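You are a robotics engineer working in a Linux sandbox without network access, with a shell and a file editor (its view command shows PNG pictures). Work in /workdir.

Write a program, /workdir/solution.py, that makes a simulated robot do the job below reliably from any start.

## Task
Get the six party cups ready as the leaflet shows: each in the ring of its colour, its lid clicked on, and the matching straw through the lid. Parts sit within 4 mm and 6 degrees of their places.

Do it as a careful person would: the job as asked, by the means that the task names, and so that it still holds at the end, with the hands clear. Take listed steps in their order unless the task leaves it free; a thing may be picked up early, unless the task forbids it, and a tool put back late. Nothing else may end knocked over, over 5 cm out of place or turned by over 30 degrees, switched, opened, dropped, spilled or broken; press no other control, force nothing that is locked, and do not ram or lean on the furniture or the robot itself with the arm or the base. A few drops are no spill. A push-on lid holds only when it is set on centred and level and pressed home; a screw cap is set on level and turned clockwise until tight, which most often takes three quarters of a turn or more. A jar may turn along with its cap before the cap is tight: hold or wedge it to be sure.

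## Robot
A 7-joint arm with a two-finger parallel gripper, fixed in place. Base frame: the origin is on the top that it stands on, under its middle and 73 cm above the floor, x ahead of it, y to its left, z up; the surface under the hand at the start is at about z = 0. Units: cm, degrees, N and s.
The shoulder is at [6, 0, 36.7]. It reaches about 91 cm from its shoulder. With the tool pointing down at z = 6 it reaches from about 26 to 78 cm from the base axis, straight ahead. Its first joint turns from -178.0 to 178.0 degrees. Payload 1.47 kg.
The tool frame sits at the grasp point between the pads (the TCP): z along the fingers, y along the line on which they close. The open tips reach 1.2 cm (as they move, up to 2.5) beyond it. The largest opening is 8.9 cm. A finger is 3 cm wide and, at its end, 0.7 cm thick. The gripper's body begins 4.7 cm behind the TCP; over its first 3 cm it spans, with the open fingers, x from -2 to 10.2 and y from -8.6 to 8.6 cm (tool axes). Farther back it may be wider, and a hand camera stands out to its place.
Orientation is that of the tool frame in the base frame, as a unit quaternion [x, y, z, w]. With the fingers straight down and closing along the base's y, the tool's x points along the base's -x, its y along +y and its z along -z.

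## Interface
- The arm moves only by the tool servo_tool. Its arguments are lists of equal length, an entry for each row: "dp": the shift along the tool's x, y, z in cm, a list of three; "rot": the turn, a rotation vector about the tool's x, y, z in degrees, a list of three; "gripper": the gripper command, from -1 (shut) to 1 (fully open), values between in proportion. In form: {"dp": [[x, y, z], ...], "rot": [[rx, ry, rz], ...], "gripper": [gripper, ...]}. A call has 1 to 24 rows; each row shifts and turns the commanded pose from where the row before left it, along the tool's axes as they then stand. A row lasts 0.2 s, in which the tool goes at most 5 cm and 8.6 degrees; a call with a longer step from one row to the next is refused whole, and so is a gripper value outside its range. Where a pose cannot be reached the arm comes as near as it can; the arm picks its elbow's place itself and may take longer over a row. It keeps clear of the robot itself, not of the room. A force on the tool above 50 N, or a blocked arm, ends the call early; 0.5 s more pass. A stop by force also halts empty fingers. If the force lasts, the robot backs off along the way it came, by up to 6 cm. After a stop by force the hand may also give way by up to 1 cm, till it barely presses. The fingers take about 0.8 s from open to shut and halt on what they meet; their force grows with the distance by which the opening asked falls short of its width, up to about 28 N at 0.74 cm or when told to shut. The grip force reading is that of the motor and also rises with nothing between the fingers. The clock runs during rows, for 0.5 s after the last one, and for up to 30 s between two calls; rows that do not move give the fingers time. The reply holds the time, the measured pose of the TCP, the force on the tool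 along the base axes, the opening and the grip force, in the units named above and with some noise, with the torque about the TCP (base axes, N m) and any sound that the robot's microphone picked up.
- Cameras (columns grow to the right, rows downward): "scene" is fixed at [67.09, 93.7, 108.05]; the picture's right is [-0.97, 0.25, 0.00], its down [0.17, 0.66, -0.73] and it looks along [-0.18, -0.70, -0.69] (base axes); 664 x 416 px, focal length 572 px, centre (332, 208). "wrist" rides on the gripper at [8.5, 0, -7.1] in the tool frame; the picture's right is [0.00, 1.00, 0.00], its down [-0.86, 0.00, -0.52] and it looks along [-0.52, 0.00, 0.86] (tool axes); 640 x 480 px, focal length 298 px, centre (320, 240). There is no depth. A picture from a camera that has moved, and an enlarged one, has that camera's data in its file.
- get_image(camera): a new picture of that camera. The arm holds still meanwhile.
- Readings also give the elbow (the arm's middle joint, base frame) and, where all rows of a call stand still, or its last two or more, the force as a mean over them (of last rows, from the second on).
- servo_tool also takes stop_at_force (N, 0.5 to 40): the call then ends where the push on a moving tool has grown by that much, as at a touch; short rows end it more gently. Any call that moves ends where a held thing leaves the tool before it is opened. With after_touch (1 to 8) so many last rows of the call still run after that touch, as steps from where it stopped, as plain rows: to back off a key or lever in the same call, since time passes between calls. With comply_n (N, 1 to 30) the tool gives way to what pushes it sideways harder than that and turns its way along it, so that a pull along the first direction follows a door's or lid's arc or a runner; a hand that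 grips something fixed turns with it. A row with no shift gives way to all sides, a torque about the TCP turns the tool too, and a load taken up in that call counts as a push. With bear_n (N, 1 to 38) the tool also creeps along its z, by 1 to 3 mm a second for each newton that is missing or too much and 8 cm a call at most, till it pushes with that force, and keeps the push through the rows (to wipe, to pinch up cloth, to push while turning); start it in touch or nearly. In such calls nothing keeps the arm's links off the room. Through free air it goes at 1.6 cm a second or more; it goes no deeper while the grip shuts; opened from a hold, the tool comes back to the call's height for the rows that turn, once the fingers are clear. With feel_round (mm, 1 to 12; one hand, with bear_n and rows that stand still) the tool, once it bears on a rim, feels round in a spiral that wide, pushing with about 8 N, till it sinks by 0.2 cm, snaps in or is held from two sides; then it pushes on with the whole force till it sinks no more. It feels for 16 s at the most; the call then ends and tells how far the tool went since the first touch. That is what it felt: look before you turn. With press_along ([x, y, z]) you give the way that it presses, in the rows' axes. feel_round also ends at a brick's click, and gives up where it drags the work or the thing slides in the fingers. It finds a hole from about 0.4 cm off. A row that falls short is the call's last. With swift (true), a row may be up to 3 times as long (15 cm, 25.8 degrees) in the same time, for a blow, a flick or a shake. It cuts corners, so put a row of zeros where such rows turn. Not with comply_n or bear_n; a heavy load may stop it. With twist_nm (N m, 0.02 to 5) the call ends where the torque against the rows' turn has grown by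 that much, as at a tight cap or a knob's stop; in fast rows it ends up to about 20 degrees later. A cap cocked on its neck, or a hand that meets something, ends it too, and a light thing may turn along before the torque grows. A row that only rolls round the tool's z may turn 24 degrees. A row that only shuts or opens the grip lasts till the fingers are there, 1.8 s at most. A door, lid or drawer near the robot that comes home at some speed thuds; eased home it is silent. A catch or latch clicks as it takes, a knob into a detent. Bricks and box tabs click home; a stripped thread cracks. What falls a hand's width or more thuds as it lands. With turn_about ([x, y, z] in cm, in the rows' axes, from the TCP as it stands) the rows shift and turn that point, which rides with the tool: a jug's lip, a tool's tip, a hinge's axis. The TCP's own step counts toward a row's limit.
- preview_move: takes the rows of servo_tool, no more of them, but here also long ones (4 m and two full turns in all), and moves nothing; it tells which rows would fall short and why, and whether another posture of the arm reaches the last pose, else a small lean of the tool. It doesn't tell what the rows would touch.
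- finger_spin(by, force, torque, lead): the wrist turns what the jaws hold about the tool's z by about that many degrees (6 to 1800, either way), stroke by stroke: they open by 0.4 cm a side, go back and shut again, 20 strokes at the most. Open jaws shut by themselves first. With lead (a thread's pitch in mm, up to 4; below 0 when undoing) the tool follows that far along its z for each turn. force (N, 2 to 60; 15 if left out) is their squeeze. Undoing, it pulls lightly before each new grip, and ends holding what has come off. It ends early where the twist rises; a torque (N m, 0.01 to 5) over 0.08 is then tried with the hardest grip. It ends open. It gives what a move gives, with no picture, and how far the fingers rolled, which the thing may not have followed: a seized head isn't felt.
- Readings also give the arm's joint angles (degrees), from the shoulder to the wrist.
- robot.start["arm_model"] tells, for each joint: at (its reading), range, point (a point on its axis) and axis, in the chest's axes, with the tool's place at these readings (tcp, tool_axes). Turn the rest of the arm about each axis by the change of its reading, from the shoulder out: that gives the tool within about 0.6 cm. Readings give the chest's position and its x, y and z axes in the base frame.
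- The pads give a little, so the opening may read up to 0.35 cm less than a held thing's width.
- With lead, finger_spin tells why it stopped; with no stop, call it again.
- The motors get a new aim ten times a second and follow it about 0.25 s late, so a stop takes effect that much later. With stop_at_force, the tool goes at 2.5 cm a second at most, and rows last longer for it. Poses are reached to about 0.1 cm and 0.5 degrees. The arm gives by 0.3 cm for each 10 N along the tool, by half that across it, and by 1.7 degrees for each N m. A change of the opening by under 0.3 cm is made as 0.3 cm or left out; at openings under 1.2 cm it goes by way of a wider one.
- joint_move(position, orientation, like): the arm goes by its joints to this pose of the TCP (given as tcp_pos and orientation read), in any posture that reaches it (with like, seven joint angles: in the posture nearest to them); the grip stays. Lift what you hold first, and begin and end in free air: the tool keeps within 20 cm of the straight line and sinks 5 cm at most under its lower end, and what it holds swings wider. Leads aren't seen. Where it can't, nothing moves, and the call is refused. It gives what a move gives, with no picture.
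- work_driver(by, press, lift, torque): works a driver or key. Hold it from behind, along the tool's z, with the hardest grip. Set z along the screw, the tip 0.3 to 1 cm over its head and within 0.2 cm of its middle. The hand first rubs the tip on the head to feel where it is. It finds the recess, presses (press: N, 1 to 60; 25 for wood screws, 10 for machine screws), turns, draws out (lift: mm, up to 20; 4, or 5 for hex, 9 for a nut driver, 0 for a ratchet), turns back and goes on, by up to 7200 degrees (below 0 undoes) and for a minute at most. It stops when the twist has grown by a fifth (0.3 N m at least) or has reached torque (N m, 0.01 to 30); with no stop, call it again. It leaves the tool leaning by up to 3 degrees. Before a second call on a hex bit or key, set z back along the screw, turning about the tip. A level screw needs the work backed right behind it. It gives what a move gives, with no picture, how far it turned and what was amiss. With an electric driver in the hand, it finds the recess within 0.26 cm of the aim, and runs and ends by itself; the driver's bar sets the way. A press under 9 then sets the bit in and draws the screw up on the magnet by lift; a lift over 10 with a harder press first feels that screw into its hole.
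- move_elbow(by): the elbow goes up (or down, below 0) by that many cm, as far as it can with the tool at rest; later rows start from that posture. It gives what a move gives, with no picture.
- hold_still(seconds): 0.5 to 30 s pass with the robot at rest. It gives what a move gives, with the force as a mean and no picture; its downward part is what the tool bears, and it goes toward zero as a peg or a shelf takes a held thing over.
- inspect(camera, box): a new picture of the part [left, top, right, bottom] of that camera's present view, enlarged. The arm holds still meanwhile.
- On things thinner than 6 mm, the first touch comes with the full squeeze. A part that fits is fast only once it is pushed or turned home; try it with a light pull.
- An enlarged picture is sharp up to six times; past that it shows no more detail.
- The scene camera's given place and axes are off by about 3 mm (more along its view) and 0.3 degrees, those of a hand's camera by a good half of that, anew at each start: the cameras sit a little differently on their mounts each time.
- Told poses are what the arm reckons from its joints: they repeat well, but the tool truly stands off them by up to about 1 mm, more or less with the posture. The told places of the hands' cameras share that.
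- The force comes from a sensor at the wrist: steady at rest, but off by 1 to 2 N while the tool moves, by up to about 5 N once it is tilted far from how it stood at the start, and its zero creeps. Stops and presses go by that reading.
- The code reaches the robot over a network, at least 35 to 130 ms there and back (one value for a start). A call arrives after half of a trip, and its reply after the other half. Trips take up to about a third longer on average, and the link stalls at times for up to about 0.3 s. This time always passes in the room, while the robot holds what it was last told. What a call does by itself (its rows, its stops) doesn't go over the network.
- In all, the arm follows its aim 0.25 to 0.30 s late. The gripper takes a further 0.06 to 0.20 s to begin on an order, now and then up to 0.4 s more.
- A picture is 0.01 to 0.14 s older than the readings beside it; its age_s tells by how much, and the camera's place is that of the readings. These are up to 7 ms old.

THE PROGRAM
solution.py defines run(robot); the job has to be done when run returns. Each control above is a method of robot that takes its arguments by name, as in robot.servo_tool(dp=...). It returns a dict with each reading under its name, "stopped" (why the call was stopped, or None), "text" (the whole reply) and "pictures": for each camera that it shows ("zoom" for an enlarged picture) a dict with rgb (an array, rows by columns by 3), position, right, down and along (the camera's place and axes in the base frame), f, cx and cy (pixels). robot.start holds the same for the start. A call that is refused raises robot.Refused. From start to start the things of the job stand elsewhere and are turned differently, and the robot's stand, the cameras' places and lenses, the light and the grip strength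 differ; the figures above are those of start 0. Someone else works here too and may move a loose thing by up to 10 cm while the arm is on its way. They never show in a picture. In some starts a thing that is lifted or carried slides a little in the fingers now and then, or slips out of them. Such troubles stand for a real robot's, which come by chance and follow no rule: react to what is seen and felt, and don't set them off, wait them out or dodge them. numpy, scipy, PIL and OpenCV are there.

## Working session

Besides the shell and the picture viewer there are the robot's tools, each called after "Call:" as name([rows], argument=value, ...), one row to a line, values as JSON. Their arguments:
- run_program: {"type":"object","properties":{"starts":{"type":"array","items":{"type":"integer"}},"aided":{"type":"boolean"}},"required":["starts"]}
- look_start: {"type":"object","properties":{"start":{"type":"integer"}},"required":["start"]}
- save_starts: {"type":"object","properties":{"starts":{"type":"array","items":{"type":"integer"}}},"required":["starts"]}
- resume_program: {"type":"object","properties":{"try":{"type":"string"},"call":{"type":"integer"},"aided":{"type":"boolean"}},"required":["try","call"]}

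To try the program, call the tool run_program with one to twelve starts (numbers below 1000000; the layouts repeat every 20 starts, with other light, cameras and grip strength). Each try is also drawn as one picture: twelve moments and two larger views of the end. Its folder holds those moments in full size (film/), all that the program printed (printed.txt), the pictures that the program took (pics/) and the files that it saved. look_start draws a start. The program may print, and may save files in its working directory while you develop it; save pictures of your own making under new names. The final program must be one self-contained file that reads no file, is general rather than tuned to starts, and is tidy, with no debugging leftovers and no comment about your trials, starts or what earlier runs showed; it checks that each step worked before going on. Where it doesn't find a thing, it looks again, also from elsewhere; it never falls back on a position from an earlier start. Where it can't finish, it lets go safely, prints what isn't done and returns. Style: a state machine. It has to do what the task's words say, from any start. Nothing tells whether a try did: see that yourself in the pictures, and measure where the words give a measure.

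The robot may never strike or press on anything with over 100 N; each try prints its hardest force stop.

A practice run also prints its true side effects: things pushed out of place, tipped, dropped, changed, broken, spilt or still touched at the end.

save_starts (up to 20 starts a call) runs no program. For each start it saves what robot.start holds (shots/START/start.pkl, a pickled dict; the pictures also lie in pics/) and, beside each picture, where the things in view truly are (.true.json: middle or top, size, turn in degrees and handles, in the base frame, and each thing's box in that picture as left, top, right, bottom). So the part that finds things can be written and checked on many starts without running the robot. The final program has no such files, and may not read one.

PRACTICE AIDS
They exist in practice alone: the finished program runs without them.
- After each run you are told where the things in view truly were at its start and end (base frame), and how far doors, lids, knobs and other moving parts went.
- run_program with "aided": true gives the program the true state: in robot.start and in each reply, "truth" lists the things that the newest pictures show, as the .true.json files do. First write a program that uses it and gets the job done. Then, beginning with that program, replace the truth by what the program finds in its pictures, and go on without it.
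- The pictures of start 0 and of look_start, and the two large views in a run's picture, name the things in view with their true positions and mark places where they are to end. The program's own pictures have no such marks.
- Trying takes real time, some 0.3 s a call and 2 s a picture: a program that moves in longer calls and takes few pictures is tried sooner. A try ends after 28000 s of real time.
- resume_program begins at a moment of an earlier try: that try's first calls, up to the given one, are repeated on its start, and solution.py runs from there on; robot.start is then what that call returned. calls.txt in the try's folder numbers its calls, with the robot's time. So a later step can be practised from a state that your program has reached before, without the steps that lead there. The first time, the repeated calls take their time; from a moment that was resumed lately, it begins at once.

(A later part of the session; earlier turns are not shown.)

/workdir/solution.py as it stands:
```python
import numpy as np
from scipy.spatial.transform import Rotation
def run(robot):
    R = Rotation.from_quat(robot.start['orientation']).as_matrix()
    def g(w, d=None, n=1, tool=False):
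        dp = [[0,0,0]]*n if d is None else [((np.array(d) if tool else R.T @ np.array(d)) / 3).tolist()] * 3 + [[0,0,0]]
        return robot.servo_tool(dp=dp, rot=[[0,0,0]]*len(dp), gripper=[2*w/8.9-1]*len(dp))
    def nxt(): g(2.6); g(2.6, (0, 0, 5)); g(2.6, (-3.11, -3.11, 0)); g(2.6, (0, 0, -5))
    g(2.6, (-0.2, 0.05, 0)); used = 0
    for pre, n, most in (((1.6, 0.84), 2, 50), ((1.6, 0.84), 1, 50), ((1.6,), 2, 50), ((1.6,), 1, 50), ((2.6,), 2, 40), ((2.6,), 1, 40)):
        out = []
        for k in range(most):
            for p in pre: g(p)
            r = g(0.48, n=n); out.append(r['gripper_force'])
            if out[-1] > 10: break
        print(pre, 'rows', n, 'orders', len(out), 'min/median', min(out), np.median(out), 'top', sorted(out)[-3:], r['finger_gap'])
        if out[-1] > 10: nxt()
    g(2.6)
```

Call:
resume_program(try="013_start7", call=366)

```text
start 7: the program ran to its end; ended at 1049 s after 409 calls; force stops 0; side effects: pc straw yellow broken; pc straw blue broken; picture: runs/019_start7/film.png
truly, at the start (base frame, cm): cup carrier middle [42.2, 1.2, 2.9], turned -29.0 degrees; party cup middle [48.8, 26.7, 4.6], turned -145.0 degrees; party straw middle [34.1, -26.8, 8.1], turned -135.0 degrees; party cup middle [82.1, 26.2, 4.9], turned -120.0 degrees; party straw middle [24.7, -36.1, 8.1], turned -135.0 degrees; party cup middle [68.5, 17.7, 4.9], turned 47.0 degrees; party straw middle [40.3, -20.6, 8.1], turned -135.0 degrees; party cup middle [71.6, 35.6, 4.9], turned -18.0 degrees; party straw middle [27.8, -33.0, 8.1], turned -135.0 degrees; party cup middle [59.0, 34.4, 4.9], turned -4.0 degrees; party straw middle [37.2, -23.7, 8.1], turned -135.0 degrees; party cup middle [55.9, 16.7, 4.9], turned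 -99.0 degrees; party straw middle [30.9, -29.9, 8.1], turned -135.0 degrees; cup lid middle [23.7, -6.1, 1.7], turned -135.0 degrees; cup lid middle [17.0, -12.7, 1.7], turned -135.0 degrees; cup lid middle [10.3, -19.4, 1.7], turned -135.0 degrees
truly, at the end (base frame, cm): cup carrier middle [42.3, 1.2, 2.9], turned -29.0 degrees; party cup middle [37.0, 8.9, 6.5], turned -166.0 degrees; party straw middle [33.9, -26.8, 8.1], turned -134.0 degrees; party cup middle [44.3, 4.9, 6.5], turned 154.0 degrees; party straw middle [24.7, -36.1, 8.1], turned -135.0 degrees; party cup middle [51.4, 1.0, 6.5], turned 36.0 degrees; party straw middle [40.4, -20.9, 8.1], turned -135.0 degrees; party cup middle [32.9, 1.5, 6.5], turned 61.0 degrees; party straw middle [27.8, -33.0, 8.1], turned -135.0 degrees; party cup middle [40.2, -2.4, 6.5], turned -24.0 degrees; party straw middle [37.4, -24.2, 8.1], turned -126.0 degrees; party cup middle [47.3, -6.4, 6.5], turned -93.0 degrees; party straw middle [30.9, -29.9, 8.1], turned -135.0 degrees; cup lid middle [44.3, 4.9, 11.1], turned -73.0 degrees; cup lid middle [37.0, 8.9, 11.1], turned -91.0 degrees; cup lid middle [40.2, -2.4, 11.1], turned -79.0 degrees
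(1.6, 0.84) rows 2 orders 1 min/median 17.5 17.5 top [17.5] 0.35
(1.6, 0.84) rows 1 orders 12 min/median 4.6 5.4 top [5.7, 5.8, 20.4] 0.45
(1.6,) rows 2 orders 50 min/median 4.9 5.35 top [5.8, 5.8, 5.8] 0.6
(1.6,) rows 1 orders 50 min/median 4.7 5.4 top [5.8, 5.8, 5.8] 0.6
(2.6,) rows 2 orders 40 min/median 4.3 5.4 top [5.7, 6.0, 6.0] 0.6
(2.6,) rows 1 orders 40 min/median 4.6 5.4 top [5.8, 5.9, 6.0] 0.6
```

```bash
cd /workdir && ls && cat build.sh && wc -l src/* && cat src/a_head.py
```

```text
__pycache__
build.sh
dev
pics
runs
shots
solution.py
src
start0
view
#!/bin/bash
cd /workdir
if [ "$1" = final ]; then cat src/[a-h]_*.py > solution.py; else cat src/[a-h]_*.py src/z_debug.py > solution.py; fi
python3 -m py_compile solution.py && wc -l solution.py
  199 src/a_head.py
  309 src/b_view.py
  265 src/c_parts.py
  309 src/d_plan.py
   56 src/e_scene.py
  112 src/f_hand.py
  279 src/g_job.py
   66 src/z_debug.py
 1595 total
"""Party cup set: six cups into their rings, six lids clicked on, six straws through the lids.

Things are found by fitting their known shapes to pictures of the wrist camera, whose mount is
calibrated on the carrier's rings. Grasps and routes are checked against a model of the hand, the
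arm and all that was seen. A state machine takes the leaflet's steps in order and checks each one.
Units: cm, degrees, N; base frame unless said otherwise.
"""
from collections import Counter
from dataclasses import dataclass

import cv2
import numpy as np
from scipy.optimize import linear_sum_assignment
from scipy.spatial.transform import Rotation

# The set. Heights of a part are measured from its foot along its axis.
KINDS = ("cup", "lid", "straw")
COLOURS = ("yellow", "orange", "red", "purple", "blue", "green")
HUES = {"red": (-14, 11), "orange": (15, 33), "yellow": (40, 68),
        "green": (95, 170), "blue": (195, 235), "purple": (248, 305)}
SATURATION = {"red": 0.52, "orange": 0.62, "yellow": 0.53, "green": 0.33, "blue": 0.40, "purple": 0.30}
SLOTS = {"red": (-8.2, 4.2), "orange": (0.0, 4.2), "yellow": (8.2, 4.2),
         "green": (-8.2, -4.2), "blue": (0.0, -4.2), "purple": (8.2, -4.2)}
MAT_TOP = 0.6
CARRIER_HALF, CARRIER_TOP, CARRIER_FLOOR = (13.5, 8.8), 5.8, 2.2
RING_INNER, RING_OUTER = 2.65, 3.6
CUP_HEIGHT, CUP_RIM, CUP_FOOT, CUP_WALL = 8.5, 2.9, 2.26, 0.16
LID_RADIUS, LID_DISC, LID_HEIGHT, HUB_RADIUS = 3.16, 0.945, 2.245, 1.4
LID_PROFILE = np.array([(3.0, 0.0), (LID_RADIUS, 0.0), (LID_RADIUS, 0.69), (3.045, LID_DISC), (HUB_RADIUS, LID_DISC),
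                        (HUB_RADIUS, 2.14), (1.3, LID_HEIGHT), (0.675, LID_HEIGHT), (0.47, 2.04)])
STRAW_LENGTH, STRAW_RADIUS = 15.0, 0.4
RACK_TOP, RACK_PITCH = 4.1, 4.4
RIM_LEVEL, LID_RESTING, LID_SEATED, STRAW_SEATED = 10.7, 10.1, 9.97, 2.6
LEAFLET_WIDTH, LEAFLET_HEIGHT, LEAFLET_SLOPE = 42.0, 29.7, 60.0

# The robot.
SHOULDER = np.array([6.0, 0.0, 36.7])
FULL_GAP = 8.9
CAMERA_AT = np.array([8.5, 0.0, -7.1])
LINE_OF_SIGHT = np.array([-0.36, 0.0, 0.933])

# Handling: a part's width, the fingers' opening round it, the opening asked to hold it, how much a
# slanted grasp is disliked, and how far short of a grasp the hand stops to look.
WIDTH = {"cup": 5.6, "lid": 2.8, "straw": 0.7}
OPENING = {"cup": 7.3, "lid": 4.3, "straw": 2.6}
SQUEEZE = {"cup": 5.25, "lid": 0.0, "straw": 0.45}
LEAN_PRICE = {"cup": 0.35, "lid": 0.9, "straw": 0.5}
STANDOFF = 7.5

EX, EY, EZ = np.eye(3)
TOOL_DOWN = np.diag([1.0, -1.0, -1.0])


class Trouble(Exception):
    """A step that did not go as it should."""


# ---------------------------------------------------------------- geometry

def unit(v):
    v = np.asarray(v, float)
    return v / np.maximum(np.linalg.norm(v, axis=-1, keepdims=True), 1e-12)


def turn(rotvec):
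    """Matrix of a rotation vector in degrees."""
    return Rotation.from_rotvec(np.asarray(rotvec, float), degrees=True).as_matrix()


def turn_of(matrix):
    return Rotation.from_matrix(matrix).as_rotvec(degrees=True)


def angle_between(a, b):
    return float(np.degrees(np.arccos(np.clip(unit(a) @ unit(b), -1, 1))))


def align(a, b):
    """The least rotation that takes direction a to direction b."""
    normal = np.cross(a, b)
    if np.linalg.norm(normal) < 1e-9:
        normal = across(a)[0]
    return turn(unit(normal) * angle_between(a, b))


def across(axis):
    """Two unit vectors square to the axis and to each other."""
    first = unit(np.cross(axis, EY if abs(axis[1]) < 0.8 else EX))
    return first, np.cross(axis, first)


def wrap(degrees):
    return (degrees + 180.0) % 360.0 - 180.0


def heading(degrees):
    return np.array([np.cos(np.radians(degrees)), np.sin(np.radians(degrees)), 0.0])


def bearing(point):
    """Direction of a point as seen from the arm's first axis."""
    return float(np.degrees(np.arctan2(point[1] - SHOULDER[1], point[0] - SHOULDER[0])))


def reach(point):
    return float(np.hypot(point[0] - SHOULDER[0], point[1] - SHOULDER[1]))


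def apart(a, b):
    """Distance seen from above."""
    return float(np.hypot(a[0] - b[0], a[1] - b[1]))


def tool_axes(yaw, lean):
    """Fingers down and the camera on the side of yaw; lean swings the fingers to that side."""
    return turn(np.multiply.outer(yaw, EZ)) @ turn(np.multiply.outer(lean, -EY)) @ TOOL_DOWN


def tip_reach(gap):
    """How far the finger tips lie beyond the TCP; the fingers swing on 5.5 cm links."""
    return np.sqrt(5.5 ** 2 - (gap / 2 - 0.9) ** 2) - 3.0


@dataclass
class Pose:
    """A place and the axes there; or a stack of these."""
    p: np.ndarray
    R: np.ndarray

    def to_base(self, points):
        return np.asarray(points) @ self.R.T + self.p

    def to_local(self, points):
        return (np.asarray(points) - self.p) @ self.R

    def moved(self, shift):
        return Pose(self.p + shift, self.R)

    def backed(self, distance):
        return self.moved(-distance * self.R[..., 2])

    def __getitem__(self, index):
        return Pose(self.p[index], self.R[index])


@dataclass(eq=False)
class Part:
    """A cup, lid or straw: the middle of its foot, its axis, and how well a picture bore it out."""
    kind: str
    colour: str
    foot: np.ndarray
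    axis: np.ndarray
    score: float = 0.0

    def at(self, height):
        return self.foot + np.multiply.outer(height, self.axis)

    @property
    def name(self):
        return f"{self.colour} {self.kind}" if self.colour else self.kind

    @property
    def length(self):
        return {"cup": CUP_HEIGHT, "lid": LID_HEIGHT, "straw": STRAW_LENGTH}[self.kind]

    @property
    def middle(self):
        return self.at(self.length / 2)

    @property
    def top(self):
        return self.at(self.length)

    @property
    def tilt(self):
        return angle_between(self.axis, EZ)

    def placed(self, foot, axis):
        return Part(self.kind, self.colour, np.asarray(foot, float), unit(axis), self.score)

    def seen_from(self, pose):
        return self.placed(pose.to_local(self.foot), self.axis @ pose.R)

    def carried_by(self, pose):
        return self.placed(pose.to_base(self.foot), pose.R @ self.axis)


@dataclass
class Fixture:
    """The carrier, the rack or the leaflet: where it stands and how it is turned."""
    centre: np.ndarray
    yaw: float
    score: float = 0.0

    def at(self, x, y, z):
        return np.r_[self.centre[:2], z] + x * heading(self.yaw) + y * heading(self.yaw + 90)

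    def slot(self, colour, z=CARRIER_TOP):
        return self.at(*SLOTS[colour], z)
```

```bash
cd /workdir && cat src/b_view.py
```

```text
# ---------------------------------------------------------------- pictures

def ramp(x, low, high):
    return np.clip((x - low) / (high - low), 0, 1)


def sample(image, uv, outside=0.0):
    """Bilinear values of an image at picture coordinates of any shape."""
    flat = np.nan_to_num(uv.reshape(-1, 2) - 0.5).clip(-1e4, 1e4).astype(np.float32)
    count = len(flat)
    grid = np.zeros((max(-(-count // 1024), 1) * 1024, 2), np.float32)
    grid[:count] = flat
    values = cv2.remap(image, grid.reshape(-1, 1024, 2), None, cv2.INTER_LINEAR,
                       borderMode=cv2.BORDER_CONSTANT, borderValue=outside)
    return values.reshape(-1, *image.shape[2:])[:count].reshape(uv.shape[:-1] + image.shape[2:])


def box_corners(xs, ys, zs):
    return np.array([[x, y, z] for x in xs for y in ys for z in zs], float)


def hand_hulls(gap):
    """Convex pieces of the hand that the wrist camera can see, in the tool frame."""
    tip, half = tip_reach(gap), gap / 2
    pieces = [box_corners((-2, 2.1), (-5.2, 5.2), (-6.5, -4.6))]
    for side in (1, -1):
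        pad = box_corners((-1.55, 1.55), (side * half, side * (half + 0.8)), (tip - 4.0, tip))
        joint = box_corners((-1.6, 1.6), (side * half, side * (half + 2.1)), (tip - 5.4, tip - 3.7))
        links = box_corners((-1.6, 1.6), (side * min(half, 1.3), side * (half + 4.0)), (-6.5, tip - 6.0))
        pieces += [np.vstack([pad, joint[joint[:, 2] > tip - 4] * [0.6, 1, 1]]), np.vstack([joint, links])]
    return pieces


def told_pose(picture):
    axes = np.column_stack([picture[key] for key in ("right", "down", "along")])
    return Pose(np.asarray(picture["position"], float), Rotation.from_matrix(axes).as_matrix())


class Camera:
    """What is learnt about the wrist camera: its colour cast and how it sits on its mount."""

    def __init__(self):
        self.gains = np.ones(3, np.float32)
        self.mount = np.zeros(6)

    def balance(self, pictures):
        """Find the greys, as the cluster of colours nearest to neutral, and make them neutral."""
        pixels = np.vstack([p["rgb"][::4, ::4].reshape(-1, 3) for p in pictures]).astype(float)
        pixels = pixels[(pixels.min(1) > 45) & (pixels.max(1) < 250)]
        tint = np.log(pixels[:, [0, 2]] / pixels[:, [1]])
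        grey = np.zeros(2)
        for radius in (0.26, 0.22, 0.18, 0.14, 0.12, 0.12):
            near = np.linalg.norm(tint - grey, axis=1) < radius
            if near.any():
                grey = tint[near].mean(0)
        self.gains = np.exp([-grey[0], 0.0, -grey[1]]).astype(np.float32)


class View:
    """A wrist picture with its camera's pose, the tool's pose and a mask of what the hand hides."""

    def __init__(self, picture, tool, gap, camera):
        self.tool = tool
        self.f, self.centre = picture["f"], np.array([picture["cx"], picture["cy"]])
        self.told = told_pose(picture)
        self.remount(camera.mount)
        self.rgb = picture["rgb"].astype(np.float32) * camera.gains / 255
        self.tone = np.sqrt(cv2.GaussianBlur(self.rgb, (0, 0), 0.7))
        self.hsv = cv2.cvtColor(cv2.GaussianBlur(self.rgb, (0, 0), 0.8), cv2.COLOR_RGB2HSV)
        self.maps = {}
        hand = self.outline([self.tool.to_base(hull) for hull in hand_hulls(gap)])
        margin = 2 * int(self.f / 100) + 1
        self.free = 1 - cv2.dilate(hand, np.ones((margin, margin), np.uint8)).astype(np.float32)

    def remount(self, mount):
        self.eye = Pose(self.told.to_base(mount[:3]), self.told.R @ turn(mount[3:]))

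    def project(self, points):
        local = self.eye.to_local(points)
        return self.centre + self.f * local[..., :2] / np.maximum(local[..., 2:], 0.5)

    def ray(self, uv):
        return self.eye.R @ np.r_[(np.asarray(uv) - self.centre) / self.f, 1.0]

    def on_level(self, uv, z):
        """The point at height z that shows at these picture coordinates."""
        ray = self.ray(uv)
        return self.eye.p + ray * (z - self.eye.p[2]) / min(ray[2], -1e-3)

    def scale(self, point):
        """Pixels per cm at a point."""
        return self.f / max(self.eye.to_local(point)[2], 0.5)

    def sees(self, points):
        return sample(self.free, self.project(points)) > 0.99

    def outline(self, hulls):
        """A mask of the convex hulls of some sets of points."""
        mask = np.zeros(self.rgb.shape[:2], np.uint8)
        for hull in hulls:
            uv = np.int32((self.project(hull).clip(-4000, 4000) - 0.5) * 8)
            cv2.fillConvexPoly(mask, cv2.convexHull(uv), 1, shift=3)
        return mask

    def shade(self, name):
        """How surely each pixel has one of the set's colours, or is "grey", from 0 to 1."""
        if name not in self.maps:
            hue, saturation, value = cv2.split(self.hsv)
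            if name == "grey":
                shade = 1 - ramp(saturation, 0.22, 0.34)
            else:
                low, high = HUES[name]
                off = np.abs(wrap(hue - (low + high) / 2)) - (high - low) / 2
                shade = (1 - ramp(off, -2, 3)) * ramp(saturation, SATURATION[name] - 0.06, SATURATION[name] + 0.06)
            self.maps[name] = (shade * ramp(value, 0.03, 0.06)).astype(np.float32)
        return self.maps[name]


def level_grid(centre, half, step, z):
    """Points of a level square; rows run along y and columns along x."""
    ticks = np.arange(-half, half + step / 2, step)
    x, y = np.meshgrid(centre[0] + ticks, centre[1] + ticks)
    return np.stack([x, y, np.full_like(x, z)], -1)


def annulus(inner, outer, step):
    ticks = np.arange(-round(outer / step), round(outer / step) + 1) * step
    radius = np.hypot(*np.meshgrid(ticks, ticks))
    kernel = ((radius >= inner) & (radius <= outer)).astype(np.float32)
    return kernel / kernel.sum()


def shifted(image, shift):
    """The value that lies this many cells away, for each cell of a map."""
    return cv2.warpAffine(image, np.float32([[1, 0, -shift[0]], [0, 1, -shift[1]]]), image.shape[::-1])


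def convolve(image, kernel):
    return cv2.filter2D(image, -1, kernel, borderType=cv2.BORDER_CONSTANT)


# ---------------------------------------------------------------- fitting shapes to edges

@dataclass
class Edge:
    """Points on one edge of a shape, with the direction in which each leads off the shape.

    The shape's side of the edge should have the colour inside; where it has not, as on a glossy wall
    seen at a slant, the edge counts with the weight pale.
    """
    points: np.ndarray
    along: np.ndarray
    off: np.ndarray
    shown: np.ndarray
    inside: str = None
    outside_differs: bool = False
    contrast: float = 0.06
    pale: float = 0.0


def circle(centre, axis, radius, count):
    """Points of a circle with their tangents and outward directions."""
    first, second = across(axis)
    angles = np.arange(count)[:, None] * 2 * np.pi / count
    radial = np.cos(angles) * first + np.sin(angles) * second
    return centre + radius * radial, np.cross(axis, radial), radial


def find_edge(view, edge, span):
    """Search across an edge for the step in the picture: its place, the way across and a weight."""
    uv = view.project(edge.points)
    along = unit(view.project(edge.points + 0.02 * edge.along) - uv)
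    normal = along[:, ::-1] * [1, -1]
    normal *= np.where(np.sum(normal * (view.project(edge.points + 0.02 * edge.off) - uv), 1) < 0, -1, 1)[:, None]
    offsets = np.arange(-span - 3, span + 3.1, 0.5)
    probes = uv[:, None] + offsets[:, None] * normal[:, None]
    tone = sum(sample(view.tone, probes + side * along[:, None]) for side in (-1, 0, 1)) / 3
    step = np.linalg.norm(tone[:, 8:-4] - tone[:, 4:-8], axis=2)
    gate = np.ones_like(step)
    if edge.inside:
        shade = sample(view.shade(edge.inside), probes)
        gate *= edge.pale + (1 - edge.pale) * np.maximum(shade[:, 2:-10], shade[:, :-12])
        if edge.outside_differs:
            gate *= 1 - 0.7 * np.minimum(shade[:, 10:-2], shade[:, 12:])
    offsets = offsets[6:-6]
    rows = np.arange(len(uv))
    peaks = (step[:, 1:-1] >= step[:, :-2]) & (step[:, 1:-1] > step[:, 2:])
    merit = peaks * (np.sqrt(step) * gate * (1 - 0.5 * (offsets / span) ** 2))[:, 1:-1]
    best = merit.argmax(1) + 1
    left, middle, right = (step[rows, best + k] for k in (-1, 0, 1))
    offset = offsets[best] + 0.25 * (right - left) / np.maximum(2 * middle - left - right, 1e-6)
    usable = edge.shown & (sample(view.free, probes[:, [4, -5]]).min(1) > 0.99)
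    weight = usable * peaks[rows, best - 1] * gate[rows, best] * ramp(middle / edge.contrast, 0.25, 1.0)
    return uv + offset.clip(-span, span)[:, None] * normal, normal, weight, usable


def fit_edges(views, shape, start, spread, spans, visible=None, pixel=0.5):
    """Fit shape(x, view), a list of edges, to pictures, with a prior of this spread round start.

    Returns x and the share of the visible edge points that the pictures bear out.
    """
    start, spread = np.asarray(start, float), np.asarray(spread, float)
    x = start.copy()

    def misses(at, found):
        gaps = []
        for view, (targets, normals) in zip(views, found):
            points = np.vstack([edge.points for edge in shape(at, view)])
            gaps.append(np.sum((view.project(points) - targets) * normals, 1))
        return np.concatenate(gaps)

    for span in spans:
        hits = [[np.concatenate(column) for column in zip(*(find_edge(view, e, span) for e in (visible or shape)(x, view)))]
                for view in views]
        found = [hit[:2] for hit in hits]
        weight, usable = (np.concatenate([hit[k] for hit in hits]) for k in (2, 3))
        miss = misses(x, found)
        slopes = np.column_stack([(misses(x + 1e-3 * e, found) - miss) / 1e-3 for e in np.eye(len(x))])
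        change = np.zeros(len(x))
        for width in np.geomspace(span / 2, max(span / 6, pixel), 5):
            w = weight / (1 + ((miss + slopes @ change) / width) ** 2) ** 2 / max(span / 3, 2 * pixel) ** 2
            normal = slopes.T @ (w[:, None] * slopes) + np.diag(spread ** -2.0)
            change = -np.linalg.solve(normal, slopes.T @ (w * miss) + (x - start) / spread ** 2)
        x = x + change
    borne = weight * (np.abs(miss + slopes @ change) < 2.5 * pixel)
    return x, float(borne.sum() / max(usable.sum(), 0.25 * len(usable), 1))


def hidden_by(view, points, parts):
    """Which points lie behind one of these cups or lids, as the camera sees them."""
    hidden = np.zeros(len(points), bool)
    lines = points - view.eye.p
    for part in parts:
        low, high = {"cup": (CUP_FOOT, CUP_RIM), "lid": (LID_RADIUS, LID_RADIUS),
                     "straw": (STRAW_RADIUS, STRAW_RADIUS)}[part.kind]
        length = LID_DISC if part.kind == "lid" else part.length
        for share in np.linspace(0, 1, {"cup": 9, "lid": 2, "straw": 30}[part.kind]):
            centre = part.at(share * length) - view.eye.p
            facing = lines @ part.axis
            way = (centre @ part.axis) / np.where(np.abs(facing) < 1e-6, 1e-6, facing)
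            off = np.linalg.norm(way[:, None] * lines - centre, axis=1)
            hidden |= (way > 0) & (way < 0.995) & (off < low + share * (high - low) + 0.15)
    return hidden


# ---------------------------------------------------------------- the carrier

def ring_edges(carrier, view, parts):
    edges = []
    for colour in COLOURS:
        centre = carrier.slot(colour)
        filled = any(part.kind == "cup" and apart(part.foot, centre) < 1 for part in parts)
        for radius, sense in ((RING_OUTER, 1), (RING_INNER, -1))[:1 if filled else 2]:
            points, along, radial = circle(centre, EZ, radius, 36)
            edges.append(Edge(points, along, sense * radial, ~hidden_by(view, points, parts), colour, True, 0.08))
    return edges


def fit_carrier(views, guess, parts=(), spans=(6, 3, 2)):
    """Refine the carrier's pose; parts may hide it, and those that stand in it move with it."""
    def at(x):
        return Fixture(x[:2], x[2])

    def shape(x, view):
        return ring_edges(at(x), view, parts)

    x, score = fit_edges(views, shape, np.r_[guess.centre[:2], guess.yaw], (2, 2, 10), spans)
    return Fixture(x[:2], x[2], score)


def search_carrier(views, centre, half, step=0.5):
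    """The pose at which the pattern of coloured rings shows best in the pictures."""
    grid = level_grid(centre, half, step, CARRIER_TOP)
    band, beyond = annulus(RING_INNER + 0.1, RING_OUTER - 0.1, step), annulus(RING_OUTER + 0.3, RING_OUTER + 1.1, step)
    uvs = [view.project(grid) for view in views]
    frees = [sample(view.free, uv) * ramp(view.eye.p[2] / np.linalg.norm(grid - view.eye.p, axis=2), 0.45, 0.7)
             for view, uv in zip(views, uvs)]
    seen = sum(frees)
    rings = {}
    for colour in COLOURS:
        shade = sum(sample(view.shade(colour), uv) * free for view, uv, free in zip(views, uvs, frees))
        shade = (shade / np.maximum(seen, 0.5)).astype(np.float32)
        rings[colour] = np.sqrt(np.maximum(convolve(shade, band) - convolve(shade, beyond), 0))
    best = Fixture(np.asarray(centre[:2], float), 0.0)
    for yaw in range(-180, 180, 3):
        total = 0
        for colour in COLOURS:
            total = total + shifted(rings[colour], Fixture(np.zeros(2), yaw).slot(colour) / step)
        peak = np.unravel_index(total.argmax(), total.shape)
        if total[peak] / 6 > best.score:
            best = Fixture(grid[peak][:2], float(yaw), float(total[peak] / 6))
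    return best


def calibrate(views, carrier, camera):
    """Find the camera's mount from pictures of the rings taken from several sides."""
    def shape(x, view):
        view.remount(x[3:])
        return ring_edges(Fixture(x[:2], x[2]), view, ())

    start = np.r_[carrier.centre[:2], carrier.yaw, np.zeros(6)]
    x, score = fit_edges(views, shape, start, (2, 2, 10) + (0.2,) * 3 + (0.25,) * 3, (8, 6, 4, 2, 2))
    for view in views:
        view.remount(x[3:])
    if score > 0.6:
        camera.mount = x[3:]
    return Fixture(x[:2], x[2], score)
```

```bash
cd /workdir && cat src/c_parts.py
```

```text
# ---------------------------------------------------------------- cups, lids and straws

def cone_edges(view, part, low, high, count, colour, contrast, pale=0.0):
    """Edges of a cone between two (height, radius) pairs: the two sides, then per end its outline
    and the arc that crosses the cone itself."""
    (h0, r0), (h1, r1) = low, high
    slope = (r1 - r0) / (h1 - h0)
    eye = view.eye.p - part.foot
    eye_height = eye @ part.axis
    toward = eye - eye_height * part.axis
    cosine = (r0 + slope * (eye_height - h0)) / max(np.linalg.norm(toward), 1e-6)
    toward = unit(toward)
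    sideways = np.cross(part.axis, toward)
    shares = np.linspace(0.06, 0.94, max(int((h1 - h0) * 2), 3))
    edges = []
    for side in (1, -1):
        c = np.clip(cosine, -1, 1)
        radial = c * toward + side * np.sqrt(1 - c * c) * sideways
        points = part.at(h0 + shares * (h1 - h0)) + np.outer(r0 + shares * (r1 - r0), radial)
        every = np.ones((len(points), 1))
        edges.append(Edge(points, every * (part.axis + slope * radial), every * radial,
                          np.full(len(points), abs(cosine) < 0.97), colour, True, contrast, pale))
    for (height, radius), end in ((low, -1), (high, 1)):
        points, along, radial = circle(part.at(height), part.axis, radius, count)
        front = radial @ toward > cosine
        faced = end * (eye_height - height) > 0
        off = radial if faced else np.tile(end * part.axis, (count, 1))
        edges.append(Edge(points, along, off, front != faced, colour, True, contrast, pale))
        edges.append(Edge(points, along, radial, front & faced, colour, False, contrast, pale))
    return edges


def cup_edges(view, cup):
    from_above = unit(view.eye.p - cup.top) @ cup.axis > 0.1
    edges = cone_edges(view, cup, (0, CUP_FOOT), (CUP_HEIGHT, CUP_RIM), 48, cup.colour, 0.06, 0.7)
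    points, along, radial = circle(cup.top, cup.axis, CUP_RIM - CUP_WALL, 48)
    edges[-1] = Edge(points, along, -radial, np.full(48, from_above), cup.colour, False, 0.06)
    edges[-2].shown &= view.scale(cup.top) > 20 or not from_above
    return edges


def lid_edges(view, lid):
    """The circles of a lid's profile. Each shows where a face that ends there is turned to the camera."""
    normals = unit(np.diff(LID_PROFILE, axis=0)[:, ::-1] * [1, -1])
    edges = []
    for index, (radius, height) in list(enumerate(LID_PROFILE))[1:]:
        points, along, radial = circle(lid.at(height), lid.axis, radius, 48 if radius > HUB_RADIUS else 20)
        sight = unit(view.eye.p - points)
        facing = np.c_[np.sum(sight * radial, 1), sight @ lid.axis] @ normals[index - 1:index + 1].T
        shown = (facing.min(1) if (radius, height) == (HUB_RADIUS, LID_DISC) else facing.max(1)) > 0.12
        if radius > HUB_RADIUS:
            climb = (np.linspace(LID_DISC + 0.01, LID_HEIGHT, 5)[:, None] - height) / np.maximum(sight @ lid.axis, 0.05)
            passing = np.cross(points + climb[..., None] * sight - lid.foot, lid.axis)
            shown &= np.linalg.norm(passing, axis=2).min(0) > HUB_RADIUS + 0.15
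        if HUB_RADIUS > radius > 0.6 and view.scale(lid.top) < 14:
            shown[:] = False
        edges.append(Edge(points, along, radial, shown, None, False, 0.03 if radius > HUB_RADIUS else 0.02))
    return edges


def part_edges(view, part):
    if part.kind == "straw":
        return cone_edges(view, part, (0, STRAW_RADIUS), (STRAW_LENGTH, STRAW_RADIUS), 16, part.colour, 0.06, 0.4)
    return cup_edges(view, part) if part.kind == "cup" else lid_edges(view, part)


def part_hull(part):
    low, high, length = {"cup": (CUP_FOOT, CUP_RIM, CUP_HEIGHT), "lid": (LID_RADIUS, LID_RADIUS, LID_DISC),
                         "straw": (STRAW_RADIUS, STRAW_RADIUS, STRAW_LENGTH)}[part.kind]
    return np.vstack([circle(part.foot, part.axis, low, 24)[0], circle(part.at(length), part.axis, high, 24)[0]])


def fit_part(views, guess, spread, tilt, spans, pivot=None, frame=np.eye(3), others=(), floor=None):
    """Refine a part's pose.

    Its point at the height pivot may shift by about spread along the frame's axes, and its axis may
    swing by about tilt. Other parts may hide it, and so does all that lies under the height floor.
    """
    pivot = guess.length / 2 if pivot is None else pivot
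    swings = np.array(across(guess.axis))

    def at(x):
        axis = unit(guess.axis + np.radians(x[3:]) @ swings)
        return guess.placed(guess.at(pivot) + frame @ x[:3] - pivot * axis, axis)

    def shape(x, view):
        return part_edges(view, at(x))

    def visible(x, view):
        edges = shape(x, view)
        for edge in edges:
            if floor is not None:
                edge.shown = edge.shown & (edge.points[:, 2] > floor)
            if others:
                edge.shown = edge.shown & ~hidden_by(view, edge.points, others)
        return edges

    x, score = fit_edges(views, shape, np.zeros(5), np.r_[np.broadcast_to(spread, 3), tilt, tilt], spans, visible=visible)
    part = at(x)
    part.score = score
    return part


def peaks(response, least, spacing, most):
    """Indices of the highest separate peaks of a map."""
    size = 2 * int(spacing) + 1
    top = (response >= cv2.dilate(response, np.ones((size, size), np.uint8))) & (response > least)
    return sorted(zip(*np.nonzero(top)), key=lambda index: -response[index])[:most]


def disc_kernel(radius):
    size = 2 * max(int(round(radius)), 1) + 1
    return cv2.getStructuringElement(cv2.MORPH_ELLIPSE, (size, size))


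def distinct(parts, spacing):
    """The best of each group of fits that lie at one place."""
    kept = []
    for part in sorted(parts, key=lambda part: -part.score):
        if all(np.linalg.norm(part.middle - other.middle) > spacing for other in kept):
            kept.append(part)
    return kept


def colour_fill(view, part, others=()):
    """The share of a part's visible outline that has its colour."""
    inside = view.outline([part_hull(part)]) * view.free
    for colour in COLOURS:
        if colour != part.colour:
            inside = inside * (1 - view.shade(colour))
    return float((inside * view.shade(part.colour)).sum() / max(inside.sum(), 1))


def detect_cups(view, colour, ignore=None):
    """Cups of a colour that stand on the table."""
    mask = np.uint8(view.shade(colour) * view.free > 0.5)
    if ignore is not None:
        mask &= 1 - ignore
    pixels = view.f / view.eye.p[2]
    mask = cv2.morphologyEx(mask, cv2.MORPH_CLOSE, disc_kernel(0.15 * pixels))
    mask = cv2.morphologyEx(mask, cv2.MORPH_OPEN, disc_kernel(0.35 * pixels))
    cups = []
    for contour in cv2.findContours(mask, cv2.RETR_EXTERNAL, cv2.CHAIN_APPROX_SIMPLE)[0]:
        moments = cv2.moments(cv2.convexHull(contour))
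        if moments["m00"] < 60:
            continue
        centroid = np.array([moments["m10"], moments["m01"]]) / moments["m00"] + 0.5
        middle = view.on_level(centroid, 5.6)
        scale = view.scale(middle)
        if reach(middle) > 105 or not 12 < moments["m00"] / scale ** 2 < 90:
            continue
        guess = Part("cup", colour, np.r_[middle[:2], 0.5], EZ)
        cup = fit_part([view], guess, (1.5, 1.5, 0.15), 8, np.maximum(np.array([1.3, 0.8, 0.4, 0.2, 0]) * scale, 2))
        cup.score *= float(ramp(colour_fill(view, cup), 0.4, 0.75))
        cups.append(cup)
    return cups


def lid_response(view, grid, step):
    """How much the picture looks like a white disc with a dark hole at each point of a level grid."""
    white = np.log(cv2.GaussianBlur(view.rgb.min(2), (0, 0), 0.8) + 0.02)
    uv = view.project(grid)
    free = sample(view.free, uv)
    level = sample(white, uv) * free

    def mean(inner, outer):
        kernel = annulus(inner, outer, step)
        return convolve(level, kernel) / np.maximum(convolve(free, kernel), 0.05)

    disc = mean(2.0, 2.9)
    hole = sample(white, view.project(grid + (LID_HEIGHT - LID_DISC - 0.15) * EZ))
    hole = cv2.erode(hole, np.ones((3, 3), np.uint8))
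    grey = convolve(sample(view.shade("grey"), uv), annulus(0, 2.8, step))
    return (np.clip(disc - mean(3.3, 4.0), 0, 0.6) * np.clip(disc - hole + 0.1, 0, 0.6) * ramp(grey, 0.5, 0.8)
            * (convolve(free, annulus(0, 3.4, step)) > 0.75)).astype(np.float32)


def detect_lids(view, centre, half, foot=MAT_TOP, others=(), most=9):
    """Lids that lie right side up at about this height, in a square round a point."""
    step = 0.3
    grid = level_grid(centre, half + 4, step, foot + LID_DISC)
    lids = []
    for index in peaks(lid_response(view, grid, step), 0.03, 2 / step, most):
        guess = Part("lid", None, np.r_[grid[index][:2], foot], EZ)
        if unit(view.eye.p - guess.foot)[2] > 0.6:
            spans = np.maximum(np.array([0.45, 0.3, 0, 0]) * view.scale(guess.foot), 2)
            lids.append(fit_part([view], guess, (0.6, 0.6, 0.1), 4, spans, others=others))
    return lids


def straw_response(views, colour, grid, foot=MAT_TOP, floor=RACK_TOP):
    """How much the pictures look as if a straw of this colour stood at each point of a level grid."""
    top = foot + STRAW_LENGTH
    probes = [(z, 1.0) for z in np.linspace(floor + 0.4, top - 0.2, 10)] + [(top + 1.6, -0.7), (floor - 1.8, -0.7)]
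    hits, seen = 0, 0
    for view in views:
        pixels = view.f / max(view.eye.p[2] - top, 10)
        shade = view.shade(colour)
        thin = cv2.dilate(shade - cv2.morphologyEx(shade, cv2.MORPH_OPEN, disc_kernel(0.8 * pixels)), disc_kernel(1))
        for z, weight in probes:
            uv = view.project(grid + z * EZ)
            free = sample(view.free, uv)
            hits = hits + weight * free * sample(thin, uv)
            seen = seen + max(weight, 0) * free
    return cv2.GaussianBlur((hits / (seen + 3)).astype(np.float32), (0, 0), 0.7)


def search_rack(views, centre, half, step=0.35):
    """The row of six straws: the rack's pose, with its yaw leading away from the robot, and the straws."""
    grid = level_grid(centre, half, step, 0.0)
    responses = np.array([straw_response(views, colour, grid) for colour in COLOURS])
    places = (np.arange(6) - 2.5) * RACK_PITCH
    anyone = cv2.dilate(responses.max(0), disc_kernel(1))
    rack = Fixture(np.asarray(centre[:2], float), 0.0)
    for yaw in range(0, 180, 2):
        total = sum(shifted(anyone, place * heading(yaw + 90) / step) for place in places) / 6
        peak = np.unravel_index(total.argmax(), total.shape)
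        if total[peak] > rack.score:
            rack = Fixture(grid[peak][:2], yaw if heading(yaw) @ (grid[peak] - SHOULDER) > 0 else yaw - 180, total[peak])
    masks = [np.linalg.norm(grid - rack.at(0, place, 0), axis=2) < 1.2 for place in places]
    merits = np.array([[(response * mask).max() for mask in masks] for response in responses])
    straws = []
    for row, column in zip(*linear_sum_assignment(-merits)):
        peak = np.unravel_index((responses[row] * masks[column] + 1e-3 * masks[column]).argmax(), anyone.shape)
        straws.append(Part("straw", COLOURS[row], grid[peak] + MAT_TOP * EZ, EZ, float(merits[row, column])))
    return rack, straws


# ---------------------------------------------------------------- the leaflet

def leaflet_edge(leaflet, count):
    """The border of the leaflet, a white sheet whose foot is at its centre and that leans toward its yaw."""
    slope = np.radians(LEAFLET_SLOPE)
    way, up = heading(leaflet.yaw + 90), np.cos(slope) * heading(leaflet.yaw) + np.sin(slope) * EZ
    middle = leaflet.at(0, 0, MAT_TOP) + LEAFLET_HEIGHT / 2 * up
    shares = np.linspace(-0.46, 0.46, count)[:, None]
    sides = [(middle + side * depth / 2 * off + shares * length * along, along + 0 * shares, side * off + 0 * shares)
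             for along, length, off, depth in ((way, LEAFLET_WIDTH, up, LEAFLET_HEIGHT), (up, LEAFLET_HEIGHT, way, LEAFLET_WIDTH))
             for side in (1, -1)]
    return Edge(*(np.vstack(column) for column in zip(*sides)), np.ones(4 * count, bool), "grey", False, 0.04)


def search_leaflet(views, rack):
    """The leaflet stands at the back of the table, about in line with the rack."""
    behind, aside = np.meshgrid(np.arange(-4, 24, 0.8), np.arange(-60, 60, 0.8))
    grid = rack.at(behind[..., None], aside[..., None], 0)
    whites = [np.log(cv2.GaussianBlur(view.rgb.min(2), (0, 0), 1.0) + 0.02) for view in views]
    best = Fixture(rack.centre, rack.yaw)
    for yaw in rack.yaw + np.arange(-12, 13, 2):
        border = leaflet_edge(Fixture(np.zeros(2), yaw), 7)
        total, seen = 0, 0
        for view, white in zip(views, whites):
            inner, outer = (view.project(grid[:, :, None] + border.points + side * border.off) for side in (-0.6, 0.6))
            free = sample(view.free, inner) * sample(view.free, outer)
            step = np.clip(sample(white, inner) - sample(white, outer), -0.3, 0.3) * sample(view.shade("grey"), inner)
            total, seen = total + (free * step).sum(2), seen + free.sum(2)
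        response = total / (seen + 30)
        peak = np.unravel_index(response.argmax(), response.shape)
        if response[peak] > best.score:
            best = Fixture(grid[peak][:2], yaw, response[peak])
    x, score = fit_edges(views, lambda x, view: [leaflet_edge(Fixture(x[:2], x[2]), 24)],
                         np.r_[best.centre, best.yaw], (1, 1, 3), (8, 5, 3), pixel=1.0)
    return Fixture(x[:2], x[2], score)
```

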